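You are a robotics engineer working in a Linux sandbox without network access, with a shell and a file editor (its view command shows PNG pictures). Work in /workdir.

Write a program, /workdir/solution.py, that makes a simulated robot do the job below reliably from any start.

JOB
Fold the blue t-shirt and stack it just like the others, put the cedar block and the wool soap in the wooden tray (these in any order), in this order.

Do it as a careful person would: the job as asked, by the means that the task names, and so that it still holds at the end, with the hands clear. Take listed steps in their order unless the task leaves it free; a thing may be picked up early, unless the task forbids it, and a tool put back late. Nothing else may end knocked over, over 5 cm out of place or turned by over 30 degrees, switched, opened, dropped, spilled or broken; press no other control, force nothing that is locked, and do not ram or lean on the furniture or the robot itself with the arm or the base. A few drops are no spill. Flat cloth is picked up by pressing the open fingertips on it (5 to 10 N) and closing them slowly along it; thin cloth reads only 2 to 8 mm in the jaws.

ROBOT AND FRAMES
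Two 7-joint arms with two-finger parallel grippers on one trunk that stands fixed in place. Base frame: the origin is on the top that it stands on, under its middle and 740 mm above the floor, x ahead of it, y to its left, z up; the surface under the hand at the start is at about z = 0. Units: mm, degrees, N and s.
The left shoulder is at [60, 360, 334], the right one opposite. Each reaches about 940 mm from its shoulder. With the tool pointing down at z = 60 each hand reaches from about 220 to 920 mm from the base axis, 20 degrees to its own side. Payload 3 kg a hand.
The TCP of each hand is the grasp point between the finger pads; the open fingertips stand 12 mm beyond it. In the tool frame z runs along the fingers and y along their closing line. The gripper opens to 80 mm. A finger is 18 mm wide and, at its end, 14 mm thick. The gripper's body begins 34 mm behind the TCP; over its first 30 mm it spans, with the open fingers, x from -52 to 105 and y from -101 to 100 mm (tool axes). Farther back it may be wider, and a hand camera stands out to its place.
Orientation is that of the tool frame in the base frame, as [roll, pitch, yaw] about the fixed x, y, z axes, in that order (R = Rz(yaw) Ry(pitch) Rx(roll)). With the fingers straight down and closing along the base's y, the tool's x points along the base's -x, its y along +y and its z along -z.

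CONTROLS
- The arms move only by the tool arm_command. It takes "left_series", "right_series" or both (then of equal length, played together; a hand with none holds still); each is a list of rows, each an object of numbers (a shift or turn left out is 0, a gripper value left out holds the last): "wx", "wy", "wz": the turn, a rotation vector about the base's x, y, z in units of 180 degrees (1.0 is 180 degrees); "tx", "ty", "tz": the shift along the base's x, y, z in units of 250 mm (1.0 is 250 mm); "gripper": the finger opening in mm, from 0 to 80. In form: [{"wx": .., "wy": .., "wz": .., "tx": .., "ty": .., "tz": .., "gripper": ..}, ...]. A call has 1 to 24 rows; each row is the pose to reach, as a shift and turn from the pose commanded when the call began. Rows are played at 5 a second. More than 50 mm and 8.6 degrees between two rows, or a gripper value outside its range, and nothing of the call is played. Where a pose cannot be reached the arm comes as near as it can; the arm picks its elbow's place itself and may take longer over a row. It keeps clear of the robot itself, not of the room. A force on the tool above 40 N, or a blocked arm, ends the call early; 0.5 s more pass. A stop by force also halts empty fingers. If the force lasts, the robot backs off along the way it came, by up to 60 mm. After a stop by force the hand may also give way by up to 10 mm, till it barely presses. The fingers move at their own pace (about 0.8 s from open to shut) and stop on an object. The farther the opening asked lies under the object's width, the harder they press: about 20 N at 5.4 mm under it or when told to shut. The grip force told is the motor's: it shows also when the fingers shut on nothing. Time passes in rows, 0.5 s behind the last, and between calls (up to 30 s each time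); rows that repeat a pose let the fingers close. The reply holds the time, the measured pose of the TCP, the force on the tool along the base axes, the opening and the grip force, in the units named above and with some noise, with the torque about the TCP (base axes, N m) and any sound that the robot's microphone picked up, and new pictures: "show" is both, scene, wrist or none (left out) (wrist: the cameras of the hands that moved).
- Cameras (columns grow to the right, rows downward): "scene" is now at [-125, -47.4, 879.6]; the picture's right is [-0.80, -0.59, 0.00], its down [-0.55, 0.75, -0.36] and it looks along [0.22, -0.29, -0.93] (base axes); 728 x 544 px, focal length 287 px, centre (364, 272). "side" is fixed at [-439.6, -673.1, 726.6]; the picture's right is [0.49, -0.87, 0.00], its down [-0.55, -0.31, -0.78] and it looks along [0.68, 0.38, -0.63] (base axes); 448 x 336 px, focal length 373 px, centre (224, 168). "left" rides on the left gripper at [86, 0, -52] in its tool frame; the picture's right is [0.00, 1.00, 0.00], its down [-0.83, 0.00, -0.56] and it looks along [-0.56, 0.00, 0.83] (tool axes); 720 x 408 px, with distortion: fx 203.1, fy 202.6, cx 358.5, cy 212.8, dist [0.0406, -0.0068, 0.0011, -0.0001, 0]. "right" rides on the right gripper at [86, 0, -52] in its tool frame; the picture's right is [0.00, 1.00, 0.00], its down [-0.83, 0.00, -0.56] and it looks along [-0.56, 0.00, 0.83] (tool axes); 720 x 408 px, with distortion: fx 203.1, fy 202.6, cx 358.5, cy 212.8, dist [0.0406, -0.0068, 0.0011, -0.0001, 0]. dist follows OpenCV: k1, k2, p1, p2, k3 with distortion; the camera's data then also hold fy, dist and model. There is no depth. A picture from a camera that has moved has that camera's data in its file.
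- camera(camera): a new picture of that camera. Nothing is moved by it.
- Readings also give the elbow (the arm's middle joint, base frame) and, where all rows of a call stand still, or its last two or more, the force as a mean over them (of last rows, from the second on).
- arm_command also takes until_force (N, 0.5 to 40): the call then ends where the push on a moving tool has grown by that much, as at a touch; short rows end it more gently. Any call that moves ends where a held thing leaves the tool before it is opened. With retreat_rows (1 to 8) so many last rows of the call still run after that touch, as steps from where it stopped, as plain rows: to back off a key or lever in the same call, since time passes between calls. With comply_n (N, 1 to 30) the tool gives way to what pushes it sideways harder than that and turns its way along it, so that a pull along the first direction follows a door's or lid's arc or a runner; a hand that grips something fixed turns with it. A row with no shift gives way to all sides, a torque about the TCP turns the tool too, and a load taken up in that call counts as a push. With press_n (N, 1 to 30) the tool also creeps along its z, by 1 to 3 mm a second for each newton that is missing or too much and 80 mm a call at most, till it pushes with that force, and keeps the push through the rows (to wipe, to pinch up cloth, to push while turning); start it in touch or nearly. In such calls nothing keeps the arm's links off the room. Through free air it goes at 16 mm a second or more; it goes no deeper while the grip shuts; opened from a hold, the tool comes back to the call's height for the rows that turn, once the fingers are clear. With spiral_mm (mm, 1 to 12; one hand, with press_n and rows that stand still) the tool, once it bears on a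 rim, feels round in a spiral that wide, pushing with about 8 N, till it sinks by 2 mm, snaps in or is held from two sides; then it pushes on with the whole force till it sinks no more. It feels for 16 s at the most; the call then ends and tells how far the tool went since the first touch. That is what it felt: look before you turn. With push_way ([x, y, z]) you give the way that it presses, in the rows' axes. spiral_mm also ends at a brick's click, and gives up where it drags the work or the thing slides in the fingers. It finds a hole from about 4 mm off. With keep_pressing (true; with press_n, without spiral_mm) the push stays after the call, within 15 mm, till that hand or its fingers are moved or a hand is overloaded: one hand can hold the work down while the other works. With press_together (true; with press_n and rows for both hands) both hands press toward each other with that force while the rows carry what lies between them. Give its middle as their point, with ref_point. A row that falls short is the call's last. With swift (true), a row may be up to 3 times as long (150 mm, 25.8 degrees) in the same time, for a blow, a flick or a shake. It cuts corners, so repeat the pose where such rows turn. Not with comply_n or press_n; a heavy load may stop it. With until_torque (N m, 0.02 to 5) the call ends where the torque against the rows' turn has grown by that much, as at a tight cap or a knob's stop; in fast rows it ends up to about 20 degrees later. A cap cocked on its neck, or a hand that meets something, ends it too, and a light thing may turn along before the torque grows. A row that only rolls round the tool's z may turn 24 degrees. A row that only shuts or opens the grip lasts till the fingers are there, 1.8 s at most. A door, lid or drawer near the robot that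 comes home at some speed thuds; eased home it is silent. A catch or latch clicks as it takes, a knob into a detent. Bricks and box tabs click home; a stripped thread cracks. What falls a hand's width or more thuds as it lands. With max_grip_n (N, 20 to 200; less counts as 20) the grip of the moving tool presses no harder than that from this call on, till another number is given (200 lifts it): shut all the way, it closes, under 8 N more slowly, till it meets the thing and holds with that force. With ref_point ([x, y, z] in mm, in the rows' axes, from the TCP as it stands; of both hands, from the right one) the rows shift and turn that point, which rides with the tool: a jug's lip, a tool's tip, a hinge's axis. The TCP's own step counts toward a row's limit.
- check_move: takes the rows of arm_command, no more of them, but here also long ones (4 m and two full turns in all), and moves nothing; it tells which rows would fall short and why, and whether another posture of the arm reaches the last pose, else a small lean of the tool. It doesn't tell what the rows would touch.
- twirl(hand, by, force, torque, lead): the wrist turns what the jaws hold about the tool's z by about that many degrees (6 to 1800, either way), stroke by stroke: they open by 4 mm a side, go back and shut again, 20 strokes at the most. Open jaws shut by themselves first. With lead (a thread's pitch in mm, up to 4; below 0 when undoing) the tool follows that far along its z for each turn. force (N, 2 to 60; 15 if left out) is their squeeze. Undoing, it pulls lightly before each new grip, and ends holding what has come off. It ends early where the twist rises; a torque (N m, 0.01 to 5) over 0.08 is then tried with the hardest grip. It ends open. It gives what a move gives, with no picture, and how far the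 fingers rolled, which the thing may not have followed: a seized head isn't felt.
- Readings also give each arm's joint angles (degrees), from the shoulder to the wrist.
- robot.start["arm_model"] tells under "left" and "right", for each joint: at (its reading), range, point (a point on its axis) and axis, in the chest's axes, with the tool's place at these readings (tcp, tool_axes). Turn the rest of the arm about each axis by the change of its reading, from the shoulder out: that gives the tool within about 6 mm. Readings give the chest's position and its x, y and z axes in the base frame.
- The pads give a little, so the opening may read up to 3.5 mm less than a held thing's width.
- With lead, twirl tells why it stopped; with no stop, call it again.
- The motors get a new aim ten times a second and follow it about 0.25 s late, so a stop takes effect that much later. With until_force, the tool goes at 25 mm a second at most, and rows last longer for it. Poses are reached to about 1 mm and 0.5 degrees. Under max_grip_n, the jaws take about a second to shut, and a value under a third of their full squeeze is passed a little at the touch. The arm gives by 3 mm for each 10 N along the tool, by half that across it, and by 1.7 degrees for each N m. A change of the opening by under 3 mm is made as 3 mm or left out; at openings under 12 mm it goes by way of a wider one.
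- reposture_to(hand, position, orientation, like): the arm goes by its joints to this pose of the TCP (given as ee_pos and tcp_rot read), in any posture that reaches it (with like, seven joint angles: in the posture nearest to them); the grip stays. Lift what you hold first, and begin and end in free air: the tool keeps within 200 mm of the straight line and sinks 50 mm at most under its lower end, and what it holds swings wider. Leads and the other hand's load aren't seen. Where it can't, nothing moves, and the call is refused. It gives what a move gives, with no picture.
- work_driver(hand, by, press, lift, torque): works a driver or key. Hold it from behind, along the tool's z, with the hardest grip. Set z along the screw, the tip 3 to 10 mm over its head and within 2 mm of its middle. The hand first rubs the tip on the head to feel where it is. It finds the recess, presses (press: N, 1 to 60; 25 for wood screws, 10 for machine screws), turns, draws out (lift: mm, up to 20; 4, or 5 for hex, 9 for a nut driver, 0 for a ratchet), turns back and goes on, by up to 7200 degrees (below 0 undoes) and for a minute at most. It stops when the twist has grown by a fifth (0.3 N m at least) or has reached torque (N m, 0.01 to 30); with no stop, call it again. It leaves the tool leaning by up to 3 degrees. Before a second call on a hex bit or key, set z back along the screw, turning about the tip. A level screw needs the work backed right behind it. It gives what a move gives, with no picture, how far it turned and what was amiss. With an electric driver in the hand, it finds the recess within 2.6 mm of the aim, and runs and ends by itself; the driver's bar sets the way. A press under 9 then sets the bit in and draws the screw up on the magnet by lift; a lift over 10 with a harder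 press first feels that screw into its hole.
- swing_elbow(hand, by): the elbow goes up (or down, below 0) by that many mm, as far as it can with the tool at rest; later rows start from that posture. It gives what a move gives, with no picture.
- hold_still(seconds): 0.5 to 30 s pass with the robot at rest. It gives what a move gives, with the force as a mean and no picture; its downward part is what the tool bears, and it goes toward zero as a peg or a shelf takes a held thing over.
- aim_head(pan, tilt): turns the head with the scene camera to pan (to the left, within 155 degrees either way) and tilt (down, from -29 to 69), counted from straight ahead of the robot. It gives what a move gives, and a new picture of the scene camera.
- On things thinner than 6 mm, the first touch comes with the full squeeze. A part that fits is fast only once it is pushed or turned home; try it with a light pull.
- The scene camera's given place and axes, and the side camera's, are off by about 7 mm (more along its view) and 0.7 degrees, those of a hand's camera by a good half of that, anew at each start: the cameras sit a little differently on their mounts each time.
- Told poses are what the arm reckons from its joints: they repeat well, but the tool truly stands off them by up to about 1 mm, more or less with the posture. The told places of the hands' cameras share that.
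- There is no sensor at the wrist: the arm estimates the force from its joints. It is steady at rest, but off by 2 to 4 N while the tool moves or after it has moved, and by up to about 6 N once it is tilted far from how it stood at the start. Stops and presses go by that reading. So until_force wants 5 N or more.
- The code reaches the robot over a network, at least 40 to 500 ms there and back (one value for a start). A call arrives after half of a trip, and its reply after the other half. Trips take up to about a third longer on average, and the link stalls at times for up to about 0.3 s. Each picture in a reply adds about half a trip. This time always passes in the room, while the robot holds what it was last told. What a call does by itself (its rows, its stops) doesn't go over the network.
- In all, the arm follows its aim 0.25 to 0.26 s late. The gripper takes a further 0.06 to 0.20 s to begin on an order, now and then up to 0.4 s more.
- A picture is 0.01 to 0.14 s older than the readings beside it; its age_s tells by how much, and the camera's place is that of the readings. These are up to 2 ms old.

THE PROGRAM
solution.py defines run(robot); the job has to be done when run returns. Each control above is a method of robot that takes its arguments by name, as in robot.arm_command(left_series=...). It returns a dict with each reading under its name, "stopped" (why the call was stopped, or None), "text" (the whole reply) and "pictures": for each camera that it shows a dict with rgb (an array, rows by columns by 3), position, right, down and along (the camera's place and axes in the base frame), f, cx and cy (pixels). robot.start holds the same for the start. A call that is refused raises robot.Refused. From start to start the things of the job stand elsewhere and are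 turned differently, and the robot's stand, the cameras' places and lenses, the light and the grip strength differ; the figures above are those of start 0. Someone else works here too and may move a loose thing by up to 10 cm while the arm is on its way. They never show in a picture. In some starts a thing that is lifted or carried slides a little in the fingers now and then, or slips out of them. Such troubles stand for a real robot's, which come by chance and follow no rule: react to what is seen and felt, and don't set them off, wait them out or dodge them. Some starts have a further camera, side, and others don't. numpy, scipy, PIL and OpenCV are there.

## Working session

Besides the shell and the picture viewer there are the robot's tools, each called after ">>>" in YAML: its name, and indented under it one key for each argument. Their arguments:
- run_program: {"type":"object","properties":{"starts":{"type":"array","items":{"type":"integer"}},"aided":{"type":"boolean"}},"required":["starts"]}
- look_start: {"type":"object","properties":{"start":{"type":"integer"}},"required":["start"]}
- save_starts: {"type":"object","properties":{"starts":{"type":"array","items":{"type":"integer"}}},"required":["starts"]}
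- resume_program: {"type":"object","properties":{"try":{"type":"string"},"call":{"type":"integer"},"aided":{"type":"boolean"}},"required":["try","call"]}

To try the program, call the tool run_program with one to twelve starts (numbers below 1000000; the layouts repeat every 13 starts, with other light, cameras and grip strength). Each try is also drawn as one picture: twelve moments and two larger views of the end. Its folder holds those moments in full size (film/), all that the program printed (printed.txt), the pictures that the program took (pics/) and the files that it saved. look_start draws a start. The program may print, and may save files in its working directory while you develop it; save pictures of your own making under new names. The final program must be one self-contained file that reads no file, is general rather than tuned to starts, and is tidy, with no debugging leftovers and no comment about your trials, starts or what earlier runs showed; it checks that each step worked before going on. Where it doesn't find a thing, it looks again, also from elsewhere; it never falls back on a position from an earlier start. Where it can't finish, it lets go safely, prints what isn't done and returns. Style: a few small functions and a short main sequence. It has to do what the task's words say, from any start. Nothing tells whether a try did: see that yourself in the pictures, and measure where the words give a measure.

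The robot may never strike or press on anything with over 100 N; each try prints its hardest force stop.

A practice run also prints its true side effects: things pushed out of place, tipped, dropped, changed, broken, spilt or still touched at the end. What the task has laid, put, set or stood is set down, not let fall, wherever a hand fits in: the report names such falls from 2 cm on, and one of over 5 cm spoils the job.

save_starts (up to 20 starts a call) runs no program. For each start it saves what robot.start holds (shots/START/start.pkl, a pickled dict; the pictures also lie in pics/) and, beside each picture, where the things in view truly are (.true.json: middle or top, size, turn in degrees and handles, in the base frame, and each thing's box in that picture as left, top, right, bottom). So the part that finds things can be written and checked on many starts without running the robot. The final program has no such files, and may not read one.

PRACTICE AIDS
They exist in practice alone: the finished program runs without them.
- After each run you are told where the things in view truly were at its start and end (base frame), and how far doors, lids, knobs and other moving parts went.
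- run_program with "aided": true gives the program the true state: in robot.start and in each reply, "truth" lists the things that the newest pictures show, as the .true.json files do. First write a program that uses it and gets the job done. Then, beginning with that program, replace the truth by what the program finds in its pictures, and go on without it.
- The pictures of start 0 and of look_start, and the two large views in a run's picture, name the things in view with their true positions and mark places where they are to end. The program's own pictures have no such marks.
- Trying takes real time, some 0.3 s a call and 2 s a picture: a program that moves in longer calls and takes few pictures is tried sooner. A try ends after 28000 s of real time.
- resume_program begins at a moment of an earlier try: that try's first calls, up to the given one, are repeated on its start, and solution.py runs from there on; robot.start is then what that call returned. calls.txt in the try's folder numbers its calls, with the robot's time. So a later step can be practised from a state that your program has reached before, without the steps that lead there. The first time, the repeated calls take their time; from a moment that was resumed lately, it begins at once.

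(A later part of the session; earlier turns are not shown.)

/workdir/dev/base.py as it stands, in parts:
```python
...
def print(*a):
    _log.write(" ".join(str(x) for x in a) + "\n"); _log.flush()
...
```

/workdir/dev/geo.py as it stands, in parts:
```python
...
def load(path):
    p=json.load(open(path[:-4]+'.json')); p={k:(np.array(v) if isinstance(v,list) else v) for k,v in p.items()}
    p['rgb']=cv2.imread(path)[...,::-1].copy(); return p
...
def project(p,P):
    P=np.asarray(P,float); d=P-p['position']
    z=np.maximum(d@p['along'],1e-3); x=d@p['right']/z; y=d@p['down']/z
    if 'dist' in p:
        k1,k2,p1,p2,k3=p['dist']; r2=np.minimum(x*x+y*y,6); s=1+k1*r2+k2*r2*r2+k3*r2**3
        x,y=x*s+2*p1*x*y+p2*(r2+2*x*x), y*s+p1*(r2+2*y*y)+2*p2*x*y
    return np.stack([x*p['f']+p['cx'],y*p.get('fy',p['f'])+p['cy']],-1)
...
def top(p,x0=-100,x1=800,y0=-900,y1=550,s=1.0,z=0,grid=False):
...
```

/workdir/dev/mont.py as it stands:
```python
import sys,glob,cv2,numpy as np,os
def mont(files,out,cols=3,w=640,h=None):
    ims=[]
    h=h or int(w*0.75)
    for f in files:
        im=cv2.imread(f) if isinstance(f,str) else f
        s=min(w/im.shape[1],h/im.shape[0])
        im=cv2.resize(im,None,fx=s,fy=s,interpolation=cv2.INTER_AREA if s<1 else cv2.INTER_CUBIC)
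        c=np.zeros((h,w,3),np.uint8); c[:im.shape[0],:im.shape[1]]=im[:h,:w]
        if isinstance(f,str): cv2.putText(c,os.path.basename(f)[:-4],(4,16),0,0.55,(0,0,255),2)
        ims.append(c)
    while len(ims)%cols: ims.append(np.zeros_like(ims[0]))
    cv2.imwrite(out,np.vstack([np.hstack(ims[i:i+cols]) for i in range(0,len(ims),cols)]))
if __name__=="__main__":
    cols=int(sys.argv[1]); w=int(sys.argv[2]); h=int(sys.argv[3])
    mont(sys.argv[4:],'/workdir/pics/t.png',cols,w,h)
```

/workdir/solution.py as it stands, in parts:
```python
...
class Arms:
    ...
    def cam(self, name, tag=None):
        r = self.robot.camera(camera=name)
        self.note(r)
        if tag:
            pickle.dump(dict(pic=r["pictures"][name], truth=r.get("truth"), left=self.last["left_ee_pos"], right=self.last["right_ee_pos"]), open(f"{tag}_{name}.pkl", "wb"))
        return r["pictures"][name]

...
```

```bash
cd /workdir; cat runs/013_start9/log.txt; python3 dev/mont.py 5 300 220 $(ls runs/013_start9/pics/*.png | tail -25)
```

```text
down [ 1.4 -0.9  8.8] [1.3 0.8 7.5]
   J [[17, 30, 16, 136, -18, 14, -42], [20, 28, 12, 138, -11, 13, -49]]
got 228.8 None [([441, 60, 21], 7.8, [3.8, -1.2, 5.3]), ([440, -78, 20], 8.2, [4.4, 3.3, 9.0])] [[[285, 27, 41], [265, -60, 25], [364, 34, 15], [381, -35, 10]], [262, -15, 3], 53] 0.24
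lifted 232.9 None [([315, 61, 280], 7.4, [0.6, 0.9, -1.3]), ([316, -79, 280], 7.8, [1.5, 0.7, -0.4])] [[[288, 35, 86], [300, -71, 77], [311, 23, 150], [315, -46, 174]], [331, -23, 60], 287] 0.09
   J [[18, -29, 30, 152, 22, 52, -57], [22, -30, 25, 154, 19, 52, -57]]
laid 246.6 None [([345, 61, 31], 7.4, [2.7, 0.0, 1.9]), ([345, -79, 30], 7.8, [0.8, 1.6, 1.7])] [[[484, 41, 2], [497, -74, 3], [443, 18, 10], [432, -48, 20]], [542, -25, 2], 38] 0.27
   J [[48, 23, -11, 146, -84, 0, 32], [63, 24, -28, 147, -86, -7, 34]]
free 256.4 None [([430, 400, 250], 35.6, [0.2, -2.4, -0.3]), ([480, -10, 300], 80.0, [2.1, 1.3, 0.5])] [[[484, 41, 1], [497, -75, 3], [444, 18, 10], [433, -48, 20]], [542, -25, 2], 39] 0.29
   J [[12, -26, -19, 156, -11, 48, 2], [52, 21, -22, 96, 24, 96, 25]]
{'name': 'blue tie-dyed t-shirt', 'centre': [415.0, -11.0, 15.0], 'corners': [[326.0, -92.0, 32.0], [519.0, -109.0, 13.0], [523.0, 68.0, 11.0], [334.0, 81.0, 21.0]], 'top_z': 39.0, 'own_corners': [[484.0, 41.0, 1.0], [497.0, -75.0, 3.0], [444.0, 18.0, 10.0], [433.0, -48.0, 20.0]], 'lies_open': 0.29, 'neck': [542.0, -25.0, 2.0]}
at tray [ 239.5 -734.9   21.7] [1.7 0.8 1.3]
time: 268.1
left_ee_pos: [430.0, 400.2, 250.4]
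left_tcp_rot: [179.9, 0.0, -179.9]
left_ft_force: [1.0, -0.7, -0.8]
left_mean force: [0.99, -0.68, -0.78]
left_moment: [0.43, 0.09, 0.07]
left_grip_width: 35.6
left_gripper_force: 0.0
left_joint angles: [12.5, -25.5, -19.4, 156.5, -11.2, 48.3, 2.5]
left_elbow: [1.2, 401.2, 653.0]
right_ee_pos: [239.3, -734.9, 21.8]
right_tcp_rot: [-179.9, -0.3, 90.1]
right_ft_force: [1.0, 0.2, 1.7]
right_mean force: [1.22, 0.8, 1.44]
right_moment: [0.3, 0.34, 0.19]
right_grip_width: 5.9
right_gripper_force: 32.6
right_joint angles: [-51.9, 22.0, -8.3, 149.7, 20.0, 9.3, 10.6]
right_elbow: [171.1, -520.1, 596.2]
right joints allow a turn about the tool's z of: [140.0, -280.0]
chest position: [-0.1, -0.2, 334.2]
chest axes: [[1.0, 0.0, 0.0], [0.0, 1.0, 0.0], [0.0, 0.0, 1.0]]
head pan, tilt: [-0.1, 60.1]
[239.3, -745.1, 21.7] [3.0, 3.0, 0.8] [0.0, 0.44, -0.03] 5.9 [-179.9, -0.4, 89.8]
[239.2, -754.3, 21.5] [3.2, 3.6, 2.6] [-0.05, 0.44, -0.11] 5.9 [-179.9, -0.5, 89.7]
[239.3, -765.2, 21.7] [1.9, 1.7, 1.3] [0.2, 0.39, -0.1] 5.9 [-179.9, -0.4, 89.7]
[269.4, -765.1, 21.8] [-0.1, 1.0, 2.3] [0.12, 0.27, 0.11] 5.9 [-179.9, -0.4, 90.3] [{'name': 'wooden tray', 'centre': [137.0, -663.0, 11.0], 'size': [300.0, 270.0, 22.0], 'yaw': -90.0, 'tilt': 0, 'foot_top_z': [0.0, 22.0]}]
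[299.0, -764.7, 21.5] [-1.7, 1.3, 0.7] [-0.38, 0.15, 0.3] 5.9 [-179.9, -0.4, 90.3] [{'name': 'wooden tray', 'centre': [166.0, -663.0, 11.0], 'size': [300.0, 270.0, 22.0], 'yaw': -90.0, 'tilt': 0, 'foot_top_z': [0.0, 22.0]}]
[329.1, -765.3, 21.9] [-0.5, 0.8, 1.3] [-0.34, 0.24, 0.25] 5.9 [-179.9, -0.4, 90.3] [{'name': 'wooden tray', 'centre': [197.0, -663.0, 11.0], 'size': [300.0, 270.0, 22.0], 'yaw': -90.0, 'tilt': 0, 'foot_top_z': [0.0, 22.0]}]
```

View /workdir/pics/t.png

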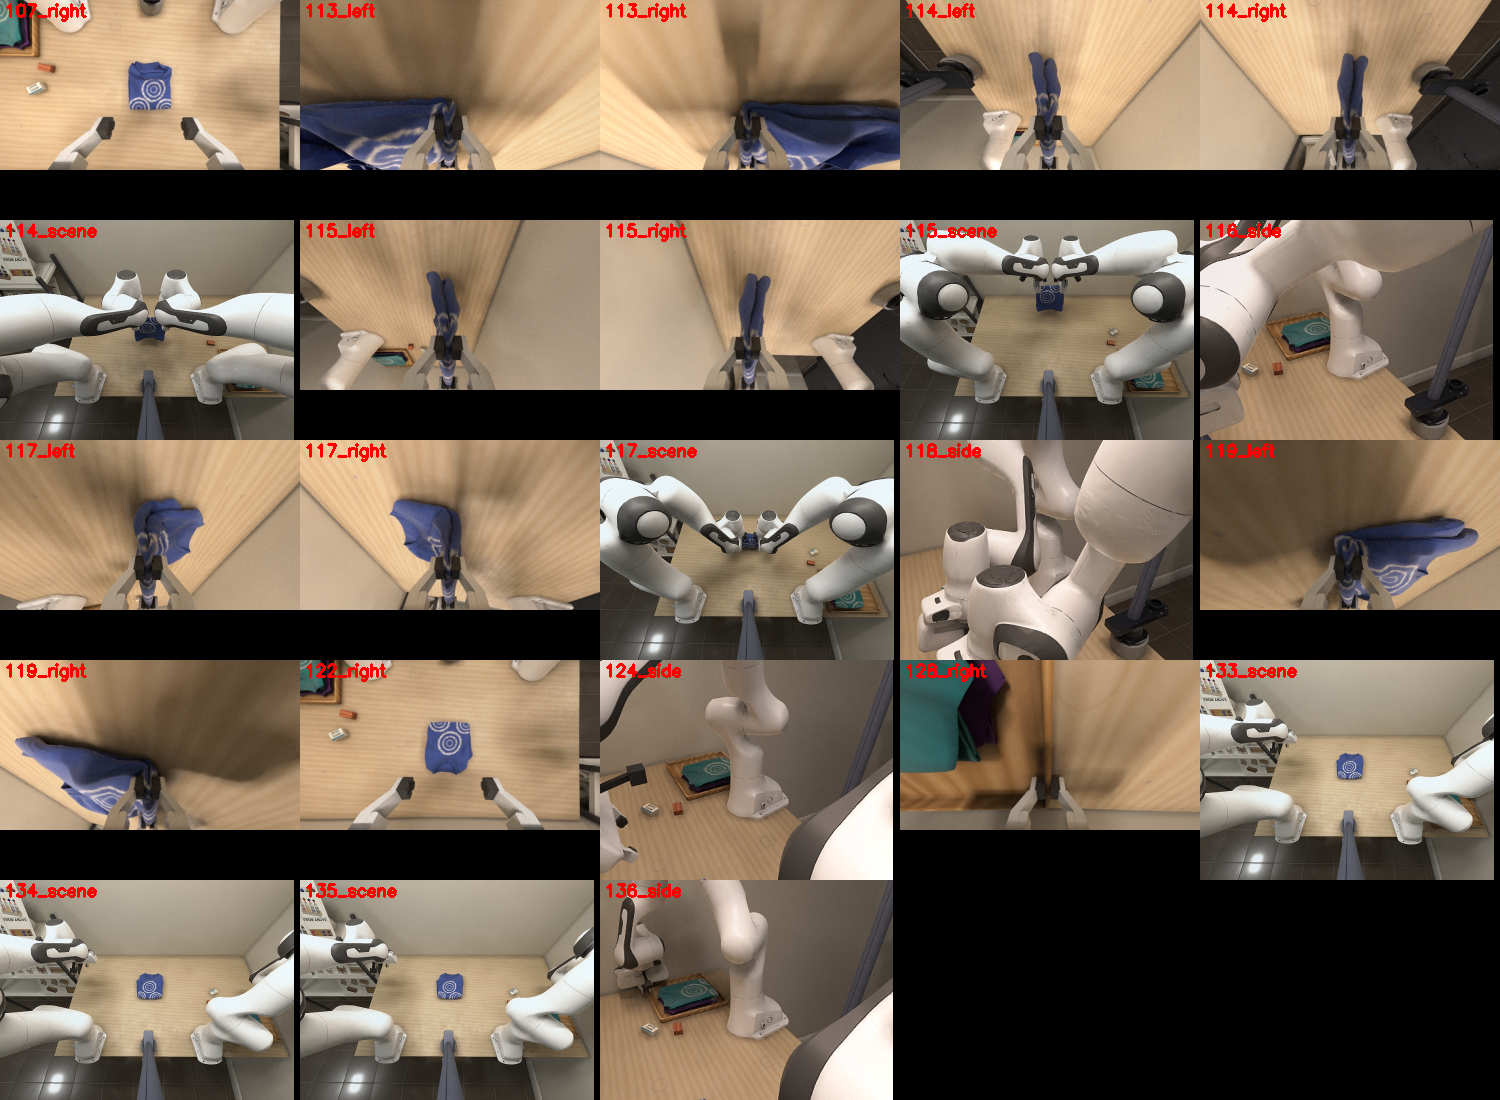

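```bash
cd /workdir && python3 - <<'E'
import sys; sys.path.insert(0,'dev')
from geo import *; from mont import mont
a=top(load('runs/013_start9/pics/122_right.png'),290,590,-160,140,0.6,20,grid=True)[...,::-1].copy()
import glob
c=cv2.imread('runs/013_start9/pics/128_right.png')
mont([a,c,cv2.imread('runs/013_start9/film.png')[600:,640:]],'pics/t.png',3,520,500)
E
```

```text
(no output)
```

View /workdir/pics/t.png

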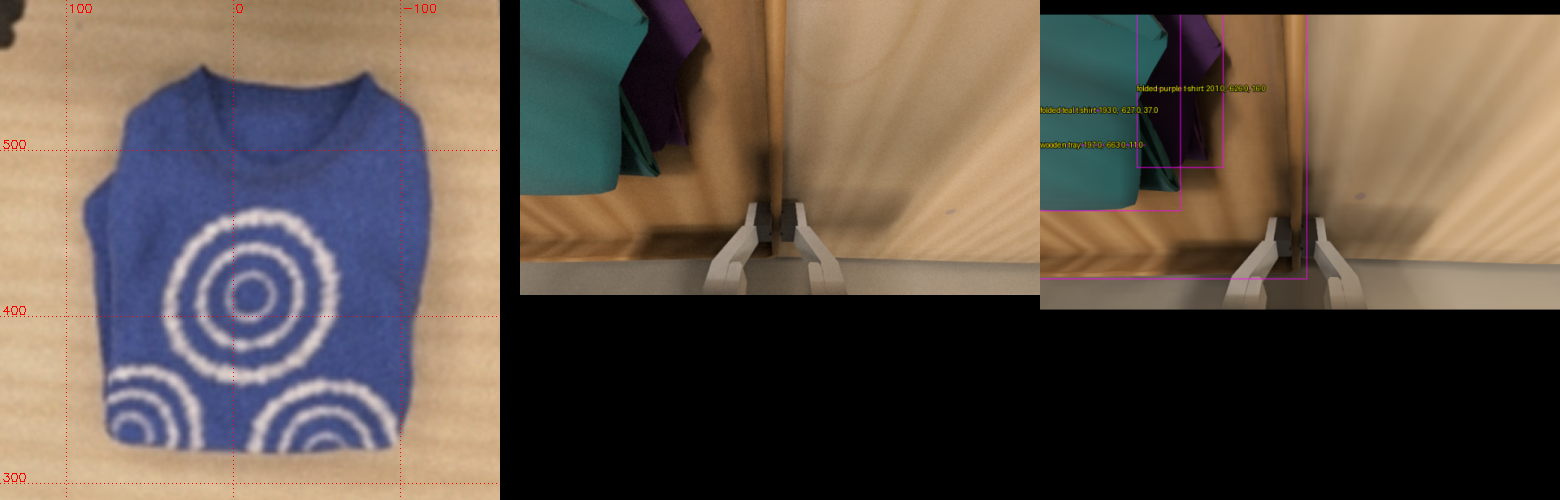

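```bash
cd /workdir && python3 - <<'E'
import sys,glob; sys.path.insert(0,'dev')
from geo import *; from mont import mont
import json
ims=[]
for s in range(20):
    out=[]
    for c in ('left','right'):
        p=load(f'shots/{s}/pics/000_{c}.png')
        X,Y=np.meshgrid(np.arange(250,700,5.),np.arange(-700,500,5.)); P=np.stack([X,Y,0*X],-1).reshape(-1,3)
        uv=project(p,P); ok=(uv[:,0]>0)&(uv[:,0]<719)&(uv[:,1]>0)&(uv[:,1]<280)&(((P-p['position'])@p['along'])>100)
        col=p['rgb'][uv[ok,1].astype(int),uv[ok,0].astype(int)]
        out.append(np.median(col,0).astype(int).tolist() if len(col) else None)
    T={t['name']:t for f in glob.glob(f'shots/{s}/pics/*.true.json') for t in json.load(open(f))['things']}
    g=lambda n:(T[n]['centre'][:2],T[n]['yaw']) if n in T else None
    print(s,out,g('wooden tray'),g('folded teal t-shirt'),g('cedar block'),g('wool soap'))
    ims.append(f'shots/{s}/pics/000_right.png')
mont(ims,'pics/t.png',5,300,170)
E
```

```text
0 [[168, 149, 117], [152, 130, 100]] ([114.0, -621.0], -86.0) ([108.0, -586.0], -85.0) ([314.0, -477.0], -116.0) ([376.0, -483.0], -79.0)
1 [[183, 164, 133], [174, 149, 113]] ([120.0, -618.0], -90.0) ([116.0, -582.0], -89.0) ([299.0, -473.0], -111.0) ([399.0, -484.0], -97.0)
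2 [[168, 147, 111], [183, 156, 116]] None None ([311.0, -460.0], -95.0) ([369.0, -469.0], -97.0)
3 [[192, 170, 132], [199, 170, 131]] ([107.0, -652.0], -90.0) ([103.0, -616.0], -89.0) ([285.0, -465.0], -95.0) ([362.0, -466.0], -104.0)
4 [[212, 180, 136], [218, 183, 136]] ([103.0, -666.0], -91.0) ([100.0, -631.0], -90.0) ([284.0, -443.0], -92.0) ([370.0, -481.0], -69.0)
5 [[241, 191, 142], [221, 183, 138]] ([106.0, -631.0], -89.0) ([102.0, -595.0], -89.0) ([296.0, -481.0], -96.0) ([400.0, -459.0], -89.0)
6 [[220, 184, 139], [189, 163, 125]] ([117.0, -648.0], -90.0) ([113.0, -612.0], -89.0) ([302.0, -465.0], -86.0) ([366.0, -440.0], -105.0)
7 [[226, 190, 151], [219, 170, 124]] ([119.0, -647.0], -88.0) ([114.0, -611.0], -88.0) ([311.0, -452.0], -83.0) ([376.0, -474.0], -95.0)
8 [[206, 172, 132], [195, 166, 125]] None None ([303.0, -458.0], -89.0) ([360.0, -444.0], -95.0)
9 [[192, 157, 118], [194, 159, 121]] ([107.0, -632.0], -90.0) ([103.0, -596.0], -90.0) ([289.0, -445.0], -101.0) ([377.0, -483.0], -63.0)
10 [[215, 187, 149], [209, 178, 139]] None None ([288.0, -447.0], -100.0) ([366.0, -478.0], -71.0)
11 [[200, 164, 121], [184, 156, 115]] None None ([296.0, -445.0], -100.0) ([378.0, -445.0], -94.0)
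12 [[188, 151, 105], [202, 164, 113]] None ([124.0, -630.0], -89.0) ([301.0, -441.0], -60.0) ([382.0, -444.0], -102.0)
13 [[201, 171, 136], [161, 137, 112]] None None ([314.0, -477.0], -116.0) ([376.0, -483.0], -79.0)
14 [[191, 157, 116], [168, 136, 97]] None ([116.0, -582.0], -89.0) ([299.0, -473.0], -111.0) ([399.0, -484.0], -97.0)
15 [[222, 190, 142], [207, 175, 129]] None ([114.0, -611.0], -95.0) ([311.0, -460.0], -95.0) ([369.0, -469.0], -97.0)
16 [[185, 157, 124], [191, 166, 131]] None None ([285.0, -465.0], -95.0) ([362.0, -466.0], -104.0)
17 [[197, 162, 79], [189, 160, 116]] None None ([284.0, -443.0], -92.0) ([370.0, -481.0], -69.0)
18 [[206, 174, 133], [200, 167, 128]] ([106.0, -631.0], -89.0) ([102.0, -595.0], -89.0) ([296.0, -481.0], -96.0) ([400.0, -459.0], -89.0)
19 [[178, 149, 117], [180, 153, 119]] None ([113.0, -612.0], -89.0) ([302.0, -465.0], -86.0) ([366.0, -440.0], -105.0)
```

View /workdir/pics/t.png

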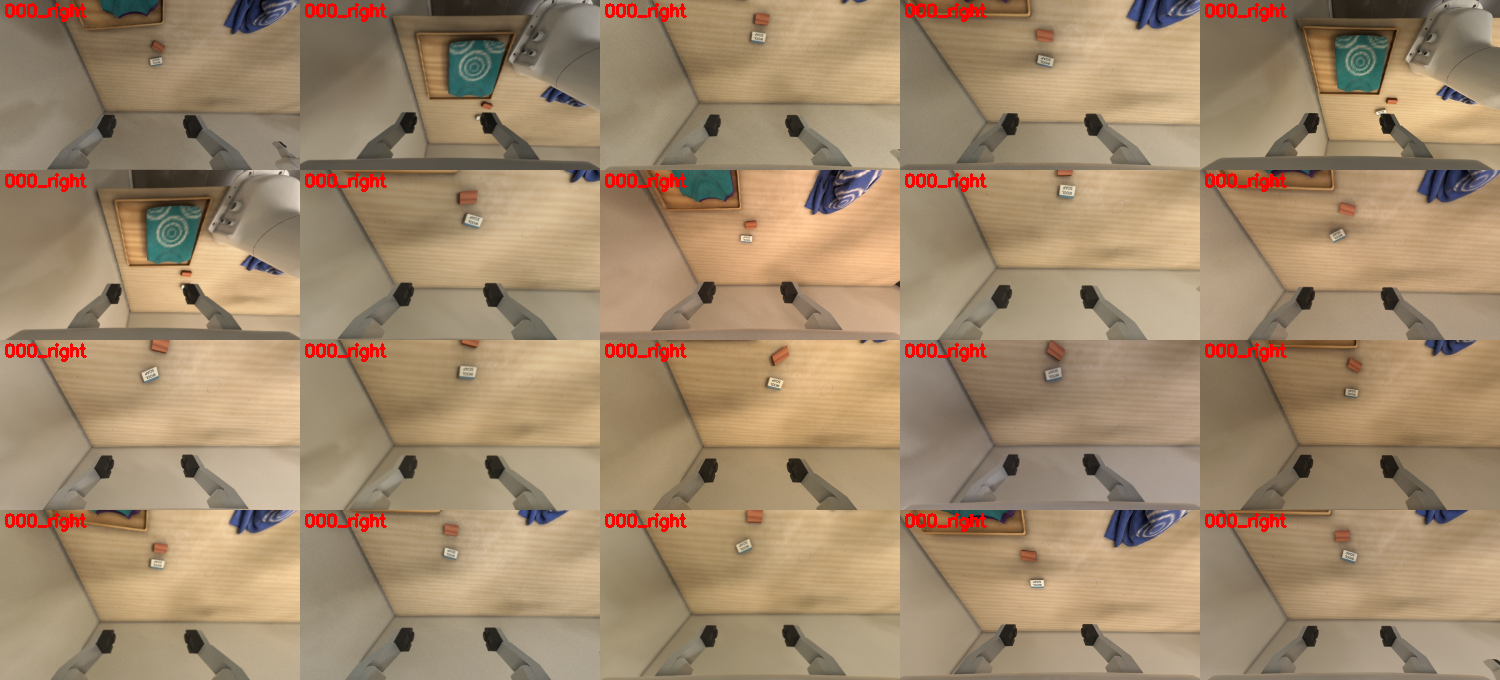

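```bash
cd /workdir && mkdir -p src && cat > src/a_core.py <<'E'
"""Folds the blue t-shirt, stacks it on the pile, then puts the block and the soap in the tray."""
import math

import cv2
import numpy as np
from scipy.spatial.transform import Rotation

HANDS = ("left", "right")
SIDE = {"left": 1, "right": -1}
HOME_JOINTS = [-15, -25, 0, 150, 0, 55, -15]
TABLE = (-50, 740, -830, 560)       # x and y limits of the table top
X_MAX = 643                         # farthest TCP at which the gripper's body clears the back wall
PINCH_Z = 14                        # TCP height at which the fingertips press on flat cloth
CAMERA_LEAN = -34                   # lean of the tool at which its camera looks straight down


class Trouble(Exception):
    """A step did not work."""


# ---------------------------------------------------------------- geometry

def unit(vector):
    return np.asarray(vector, float) / max(np.linalg.norm(vector), 1e-9)


def heading(vector):
    return math.degrees(math.atan2(vector[1], vector[0]))


def toward(degrees):
    return np.array([math.cos(math.radians(degrees)), math.sin(math.radians(degrees))])


def across(vector):
    return np.array([-vector[1], vector[0]])


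def nearest_turn(yaw, wanted, period=180):
    return wanted + (yaw - wanted + period / 2) % period - period / 2


def down(yaw=0.0, lean=0.0, roll=0.0):
    """Fingers down, closing across `yaw`; they lean toward `yaw`, and roll to its left."""
    return Rotation.from_euler("ZXY", [yaw, roll, 180 - lean], degrees=True)


# ---------------------------------------------------------------- arms

class Arms:
    """Moves the hands through poses given in the base frame."""

    def __init__(self, robot):
        self.robot = robot
        self.reading = robot.start
        self.aim = {hand: self.pose(hand) for hand in HANDS}

    def pose(self, hand):
        turn = Rotation.from_euler("xyz", self.reading[hand + "_tcp_rot"], degrees=True)
        return np.array(self.reading[hand + "_ee_pos"], float), turn

    def at(self, hand):
        return self.aim[hand][0].copy()

    def width(self, hand):
        return self.reading[hand + "_grip_width"]

    def row(self, hand, place, turn, grip):
        shift = (np.asarray(place, float) - self.aim[hand][0]) / 250
        spin = (turn * self.aim[hand][1].inv()).as_rotvec() / math.pi
        row = dict(zip(("tx", "ty", "tz", "wx", "wy", "wz"), map(float, [*shift, *spin])))
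        return row if grip is None else dict(row, gripper=float(grip))

    def play(self, paths, **options):
        """Plays equally long lists of (place, turn, grip); tells whether they ran to their end."""
        for first in range(0, len(next(iter(paths.values()))), 24):
            parts = {hand: path[first:first + 24] for hand, path in paths.items()}
            series = {hand + "_series": [self.row(hand, *pose) for pose in part]
                      for hand, part in parts.items()}
            self.reading = self.robot.arm_command(**series, **options)
            arrived = not self.reading["stopped"]
            for hand, part in parts.items():
                place, turn = self.pose(hand)
                arrived &= bool(np.linalg.norm(place - part[-1][0]) < 10
                                and (turn * part[-1][1].inv()).magnitude() < 0.08)
            for hand, part in parts.items():
                self.aim[hand] = (np.array(part[-1][0], float), part[-1][1]) if arrived else self.pose(hand)
            if not arrived:
                return False
        return True

    def move(self, ways, step=45, **options):
        """Goes straight from waypoint to waypoint; each is (place[, turn[, grip]])."""
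        paths = {hand: [] for hand in ways}
        now = {hand: self.aim[hand] for hand in ways}
        for goals in zip(*ways.values()):
            legs = {}
            for hand, goal in zip(ways, goals):
                place, turn, grip = (*goal, None, None)[:3]
                turn = now[hand][1] if turn is None else turn
                legs[hand] = (np.asarray(place, float) - now[hand][0],
                              (turn * now[hand][1].inv()).as_rotvec(), grip)
            count = max(max(np.linalg.norm(shift) / step, np.linalg.norm(spin) / 0.14)
                        for shift, spin, _ in legs.values())
            count = max(1, math.ceil(count))
            for hand, (shift, spin, grip) in legs.items():
                place, turn = now[hand]
                paths[hand] += [(place + shift * part, Rotation.from_rotvec(spin * part) * turn, grip)
                                for part in np.arange(1, count + 1) / count]
                now[hand] = paths[hand][-1][:2]
        return self.play(paths, **options)

    def go(self, ways, step=45, **options):
        if not self.move(ways, step, **options):
            raise Trouble("a move was cut short: %s" % (self.reading["stopped"] or "out of reach"))

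    def grip(self, hands, opening):
        self.move({hand: [(self.at(hand), None, opening)] for hand in hands})

    def park(self, *hands):
        """Raises the hands and brings each to its own side in an easy posture."""
        low = [hand for hand in hands if self.at(hand)[2] < 150]
        if low:
            self.move({hand: [([*self.at(hand)[:2], 170],)] for hand in low})
        for hand in hands:
            self.reading = self.robot.reposture_to(hand=hand, position=[430, 480 * SIDE[hand], 300],
                                                   orientation=[180, 0, 180], like=HOME_JOINTS)
            self.aim[hand] = self.pose(hand)

    def look(self, hand, place):
        """A picture straight down from the hand's camera."""
        self.go({hand: [(place, down(0, CAMERA_LEAN), 80)]})
        return self.robot.camera(camera=hand)["pictures"][hand]


# ---------------------------------------------------------------- seeing

def project(picture, points):
    offset = points - picture["position"]
    depth = np.maximum(offset @ picture["along"], 1e-3)
    x, y = offset @ picture["right"] / depth, offset @ picture["down"] / depth
    k1, k2, p1, p2, k3 = picture.get("dist", [0] * 5)
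    r2 = np.minimum(x * x + y * y, 6)
    scale = 1 + k1 * r2 + k2 * r2 ** 2 + k3 * r2 ** 3
    u = x * scale + 2 * p1 * x * y + p2 * (r2 + 2 * x * x)
    v = y * scale + p1 * (r2 + 2 * y * y) + 2 * p2 * x * y
    return u * picture["f"] + picture["cx"], v * picture.get("fy", picture["f"]) + picture["cy"]


def disc(radius):
    return cv2.getStructuringElement(cv2.MORPH_ELLIPSE, (2 * int(radius) + 1,) * 2)


class View:
    """A picture laid onto the level plane at height z, its colours relative to the table's."""

    def __init__(self, picture, z, area=TABLE, cell=2.0):
        self.cell, self.origin = cell, np.array([area[0], area[2]], float)
        x, y = np.meshgrid(np.arange(area[0], area[1], cell), np.arange(area[2], area[3], cell),
                           indexing="ij")
        self.xy = np.dstack([x, y])
        u, v = project(picture, np.dstack([x, y, np.full_like(x, z)]))
        raw = cv2.GaussianBlur(picture["rgb"].astype(np.float32), (0, 0), 0.7)
        pixels = raw[::4, ::4].reshape(-1, 3)
        red, green, blue = pixels.T
        wood = np.median(pixels[(red > 1.35 * blue) & (green > 1.15 * blue) & (red > 90)], axis=0)
        self.rgb = cv2.remap(raw, u.astype(np.float32), v.astype(np.float32), cv2.INTER_LINEAR) / wood
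        self.red, self.green, self.blue = np.moveaxis(self.rgb + 0.02, 2, 0)

    def pixels(self, points):
        return np.round((np.asarray(points) - self.origin) / self.cell)[..., ::-1].astype(np.int32)

    def draw(self, *outlines):
        mask = np.zeros(self.red.shape, np.uint8)
        for outline in outlines:
            cv2.fillPoly(mask, [self.pixels(outline)], 1)
        return mask > 0

    def patch(self, mask, least):
        """The outline of the largest patch in the mask, or None if that is under `least` mm2."""
        contours, _ = cv2.findContours(mask.astype(np.uint8), cv2.RETR_EXTERNAL, cv2.CHAIN_APPROX_NONE)
        largest = max(contours, key=cv2.contourArea, default=None)
        if largest is None or cv2.contourArea(largest) * self.cell ** 2 < least:
            return None
        return largest[:, 0, ::-1] * self.cell + self.origin

    def is_blue(self):
        return (self.blue > 1.6 * self.green) & (self.blue > 2 * self.red) & (self.green > 0.95 * self.red)

    def is_white(self):
        return (self.blue > 1.27 * self.red) & (self.green > 0.75) & (self.green < 1.6 * self.red)

    def with_print(self, cloth):
        """The cloth together with the white print on it."""
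        cloth = cv2.morphologyEx(cloth.astype(np.uint8), cv2.MORPH_OPEN, disc(1))
        return (cloth > 0) | (cv2.morphologyEx(cloth, cv2.MORPH_CLOSE, disc(16 / self.cell)) > 0) & (
            self.blue > 1.27 * self.red)


class Shirt:
    """The blue shirt as seen from above."""

    def __init__(self, view, outline):
        self.view, self.outline = view, outline
        self.mask = view.draw(outline)
        self.points = view.xy[self.mask]
        self.centre = self.points.mean(axis=0)
        inner = cv2.erode(self.mask.astype(np.uint8), disc(6 / view.cell)) > 0
        self.print_area = (inner & view.is_white()).sum() * view.cell ** 2

    def farthest_from(self, point):
        return self.outline[np.argmax(np.linalg.norm(self.outline - point, axis=1))]

    def inside(self, tip, radius=42):
        """A spot to pinch, a little way in from a tip of the outline."""
        return self.points[np.linalg.norm(self.points - tip, axis=1) < radius].mean(axis=0)


def shirt_in(picture, z=5):
    view = View(picture, z)
    outline = view.patch(view.with_print(view.is_blue()), 8000)
    return None if outline is None else Shirt(view, outline)
E
cat > src/b_unfold.py <<'E'


# ---------------------------------------------------------------- opening the shirt out

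# Half of a t-shirt's outline as (across, up from the hem): hem, armpit, sleeve, shoulder, collar.
HALF_SHIRT = np.array([(0, 0), (160, 0), (160, 262), (196, 258), (238, 340), (140, 398), (48, 445), (0, 432)], float)
SHIRT = np.vstack([HALF_SHIRT, HALF_SHIRT[-2:0:-1] * (-1, 1)])


def see_shirt(arms, x=560, y=0):
    for place in ([x, y, 400], [380, 0, 450], [450, 200, 450]):
        shirt = shirt_in(arms.look("left", place))
        if shirt:
            return shirt
    raise Trouble("the blue shirt is not in sight")


def holding(arms, hands):
    return all(arms.width(hand) > 0.6 for hand in hands)


def pinch(arms, spots, opening=46, z=PINCH_Z):
    """Presses the open fingertips on the cloth and shuts them; spots: hand -> (place, turn)."""
    arms.go({hand: [([*xy, 130], turn, opening), ([*xy, 50],)] for hand, (xy, turn) in spots.items()})
    arms.move({hand: [([*xy, z],)] * 2 for hand, (xy, _) in spots.items()}, step=14)
    arms.grip(spots, 0)
    if not holding(arms, spots):
        raise Trouble("the fingers shut on nothing")


def let_go(arms, hands, way, sweep=30):
    """Opens a little and draws the fingers off along `way`, which lays the pinched edge flat."""
    steps = ((3, 0, 14), (8, 0, 18), (sweep, 0, 18), (sweep, 110, 18))
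    arms.move({hand: [(arms.at(hand) + [*(way * far), up], None, grip) for far, up, grip in steps]
               for hand in hands}, step=20)


def drag_out(arms, hand, spot, yaw, opening=46, z=PINCH_Z):
    """Hangs the shirt from one spot and draws it out across the table; gives where that ends."""
    side = SIDE[hand]
    pinch(arms, {hand: (spot, down(nearest_turn(yaw, -30 * side)))}, opening, z)
    arms.go({hand: [([max(spot[0], 260), spot[1], 260],), ([420, -110 * side, 560], down())]})
    arms.go({hand: [([420, -110 * side, 480],), ([420, 270 * side, 80],), ([420, 310 * side, 24],)]})
    let_go(arms, [hand], np.array([0, side]))
    return np.array([420, 330 * side])


def abreast(middle, span, z, line=90, roll=0):
    """Poses of both hands on a line that runs from the right hand to the left one."""
    return {hand: ([*(middle + toward(line) * SIDE[hand] * span / 2), z],
                   down(line - 180 * (hand == "left"), 0, roll * SIDE[hand])) for hand in HANDS}


def together(*stages):
    return {hand: [stage[hand] for stage in stages] for hand in HANDS}


def spread(arms, one, other, drop):
    """Lifts the shirt by two spots, pulls it taut and lays it down away from the robot."""
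    right, left = sorted((one, other), key=lambda spot: spot[1])
    middle, span, line = (left + right) / 2, np.linalg.norm(left - right), heading(left - right)
    pinch(arms, {hand: (place[:2], turn) for hand, (place, turn) in abreast(middle, span, 0, line).items()})
    start, top = np.array([640 - drop, 0]), drop + 50
    span = min(span - 15, 440)
    arms.go(together(abreast(middle, span, 120, line), abreast(np.array([400, 0]), span, top)))
    arms.move(together(abreast(np.array([400, 0]), 560, top)), until_force=7)
    span = np.linalg.norm(arms.at("left") - arms.at("right")) - 14
    arms.go(together(abreast(np.array([400, 0]), span, top), abreast(start, span, top), abreast(start, span, top)))
    if not holding(arms, HANDS):
        raise Trouble("the shirt slipped out")
    end = np.array([610, 0])
    arms.go(together(abreast(start, span, drop), abreast(end - [45, 0], span, 65), abreast(end, span, 20)), step=35)
    let_go(arms, HANDS, np.array([1, 0]))
    return end + [20, 0], span


def fold_fit(shirt, middle, span):
    """Finds the line of a t-shirt along which it would lie folded like this, held at both ends."""
    ring = np.vstack([SHIRT, SHIRT[:1]])
    along = np.r_[0, np.cumsum(np.linalg.norm(np.diff(ring, axis=0), axis=1))]
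    stops = np.union1d(along[:-1], np.arange(0, along[-1], 35))
    holds = np.c_[np.interp(stops, along, ring[:, 0]), np.interp(stops, along, ring[:, 1])]
    behind = shirt.view.xy[..., 0] < middle[0] + 10
    best = (0, None, None, None)
    for a in holds[holds[:, 0] >= 0]:
        for b in holds[np.abs(np.linalg.norm(holds - a, axis=1) - span - 40) < 45]:
            u = unit(b - a)
            for sign in (1, -1):
                flat = (SHIRT - (a + b) / 2) @ np.c_[across(u), u * sign]
                mask = shirt.view.draw(middle + flat, middle + flat * (-1, 1)) & behind
                score = (mask & shirt.mask).sum() / (mask | shirt.mask).sum()
                if score > best[0]:
                    best = (score, middle + np.c_[-np.abs(flat[:, 0]), flat[:, 1]], a, b)
    return best


def tip_near(shirt, guess, outward):
    offset = shirt.outline - guess
    return shirt.outline[np.argmax(offset @ unit(outward) - (offset ** 2).sum(axis=1) / 160)]
E
cat > src/z_debug.py <<'E'


# ---- development only
import pickle as _pickle
_log = open("log.txt", "w")
def print(*a):
    _log.write(" ".join(str(x) for x in a) + "\n"); _log.flush()
np.set_printoptions(precision=1, suppress=True, legacy="1.25")
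_play, _look = Arms.play, Arms.look
_n = [0]
def _i(v): return np.round(v).astype(int).tolist()
def _dplay(self, paths, **options):
    ok = _play(self, paths, **options)
    r = self.reading
    print("   %.0f" % r["time"], "" if ok else "SHORT(%s; want %s)" % ((r["stopped"] or "")[:90], [_i(p[-1][0]) for p in paths.values()]),
          *[(h[0], _i(r[h + "_ee_pos"]), r[h + "_grip_width"], _i(r[h + "_ft_force"])) + (() if ok else (_i(r[h + "_joint angles"]),)) for h in paths],
          "" if ok else r["text"][:0])
    return ok
def _dlook(self, hand, place, *a, **k):
    keep = {}
    camera = self.robot.camera
    class R:
        def __getattr__(s, n): return getattr(robot, n)
        def camera(s, **kw):
            keep["r"] = camera(**kw); return keep["r"]
    robot = self.robot; self.robot = R()
    try: pic = _look(self, hand, place, *a, **k)
    finally: self.robot = robot
    t = keep["r"].get("truth")
    if isinstance(t, dict): t = t.get("things", t)
    _n[0] += 1
    _pickle.dump(dict(pic=pic, truth=t, time=self.reading["time"], notes=dict(NOTES)), open("look%02d.pkl" % _n[0], "wb"))
    s = [x for x in (t or []) if "blue" in x["name"]]
    print("LOOK", _n[0], hand, place, [(_i(x["own_corners"]), _i(x["neck"]), x["top_z"], x["lies_open"]) for x in s])
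    return pic
NOTES = {}
Arms.play, Arms.look = _dplay, _dlook
E
cat > src/x_try1.py <<'E'


def run(robot):
    arms = Arms(robot)
    arms.park("right", "left")
    shirt = see_shirt(arms, 330, -60)
    shirt = shirt_in(arms.look("left", [shirt.centre[0] + 60, shirt.centre[1], 330]), 30)
    end = drag_out(arms, "left", shirt.centre, -60, 80, 40)
    shirt = see_shirt(arms)
    arms.park("left")
    tip = shirt.farthest_from(end)
    spot = shirt.inside(tip)
    NOTES.update(op="drag", pts=[tip])
    end = drag_out(arms, "right", spot, heading(tip - spot))
    arms.park("right")
    shirt = see_shirt(arms)
    tip = shirt.farthest_from(end)
    tips, drop = [tip, shirt.farthest_from(tip)], 330
    for k in range(3):
        arms.park("left")
        print("SPREAD", tips)
        try:
            middle, span = spread(arms, shirt.inside(tips[0]), shirt.inside(tips[1]), drop)
        except Trouble as t:
            print("TROUBLE", t); return
        arms.park("right")
        NOTES.update(op="spread", pts=tips, middle=middle, span=span)
        shirt = see_shirt(arms)
        score, p, a, b = fold_fit(shirt, middle, span)
        print("FIT", span, score, a, b, shirt.print_area)
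        if drop > 400: break
        hem = [tip_near(shirt, p[i], unit(p[i] - p[0]) + unit(p[i] - p[j])) for i, j in ((1, 2), (13, 12))]
        if min(a[1], b[1]) > 200 or max(a[1], b[1]) < 60:
            tips, drop = hem, 445
        else:
            tips, drop = [tip_near(shirt, p[i], p[i] - p[j]) for i, j in ((4, 2), (10, 12))], 330
E
cat src/a_core.py src/b_unfold.py src/x_try1.py src/z_debug.py > solution.py
python3 - <<'E'
import sys,time; sys.path.insert(0,'/workdir/dev'); sys.path.insert(0,'/workdir')
import os; os.chdir('/tmp')
import solution as S, geo, numpy as np, cv2
from scipy.spatial.transform import Rotation as Rot
print((S.down(30,20)*(Rot.from_euler("z",30,degrees=True)*Rot.from_euler("y",160,degrees=True)).inv()).magnitude(), S.down(0,0,20).apply([0,0,1]), S.down(-90,0,20).apply([0,0,1]))
for f in ['010_start9/pics/057_left','012_start9/pics/106_right']:
    t=time.process_time(); sh=S.shirt_in(geo.load('/workdir/runs/'+f+'.png')); print(time.process_time()-t, sh.centre, len(sh.points)*4, sh.print_area)
sh=S.shirt_in(geo.load('/workdir/runs/010_start9/pics/057_left.png'))
t=time.process_time(); r=S.fold_fit(sh,np.array([650,0]),285); print(time.process_time()-t,r[0],r[2:])
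E
```

```text
5.732467154385379e-17 [ 0.   0.3 -0.9] [ 0.3 -0.  -0.9]
0.40287955900000005 [450.8  -7.7] 137004 0.0
0.23022946700000002 [366.2  -9.5] 37108 6420.0
0.3674293160000002 0.897684780014321 (array([160.,  15.]), array([-160. ,    4.5]))
```

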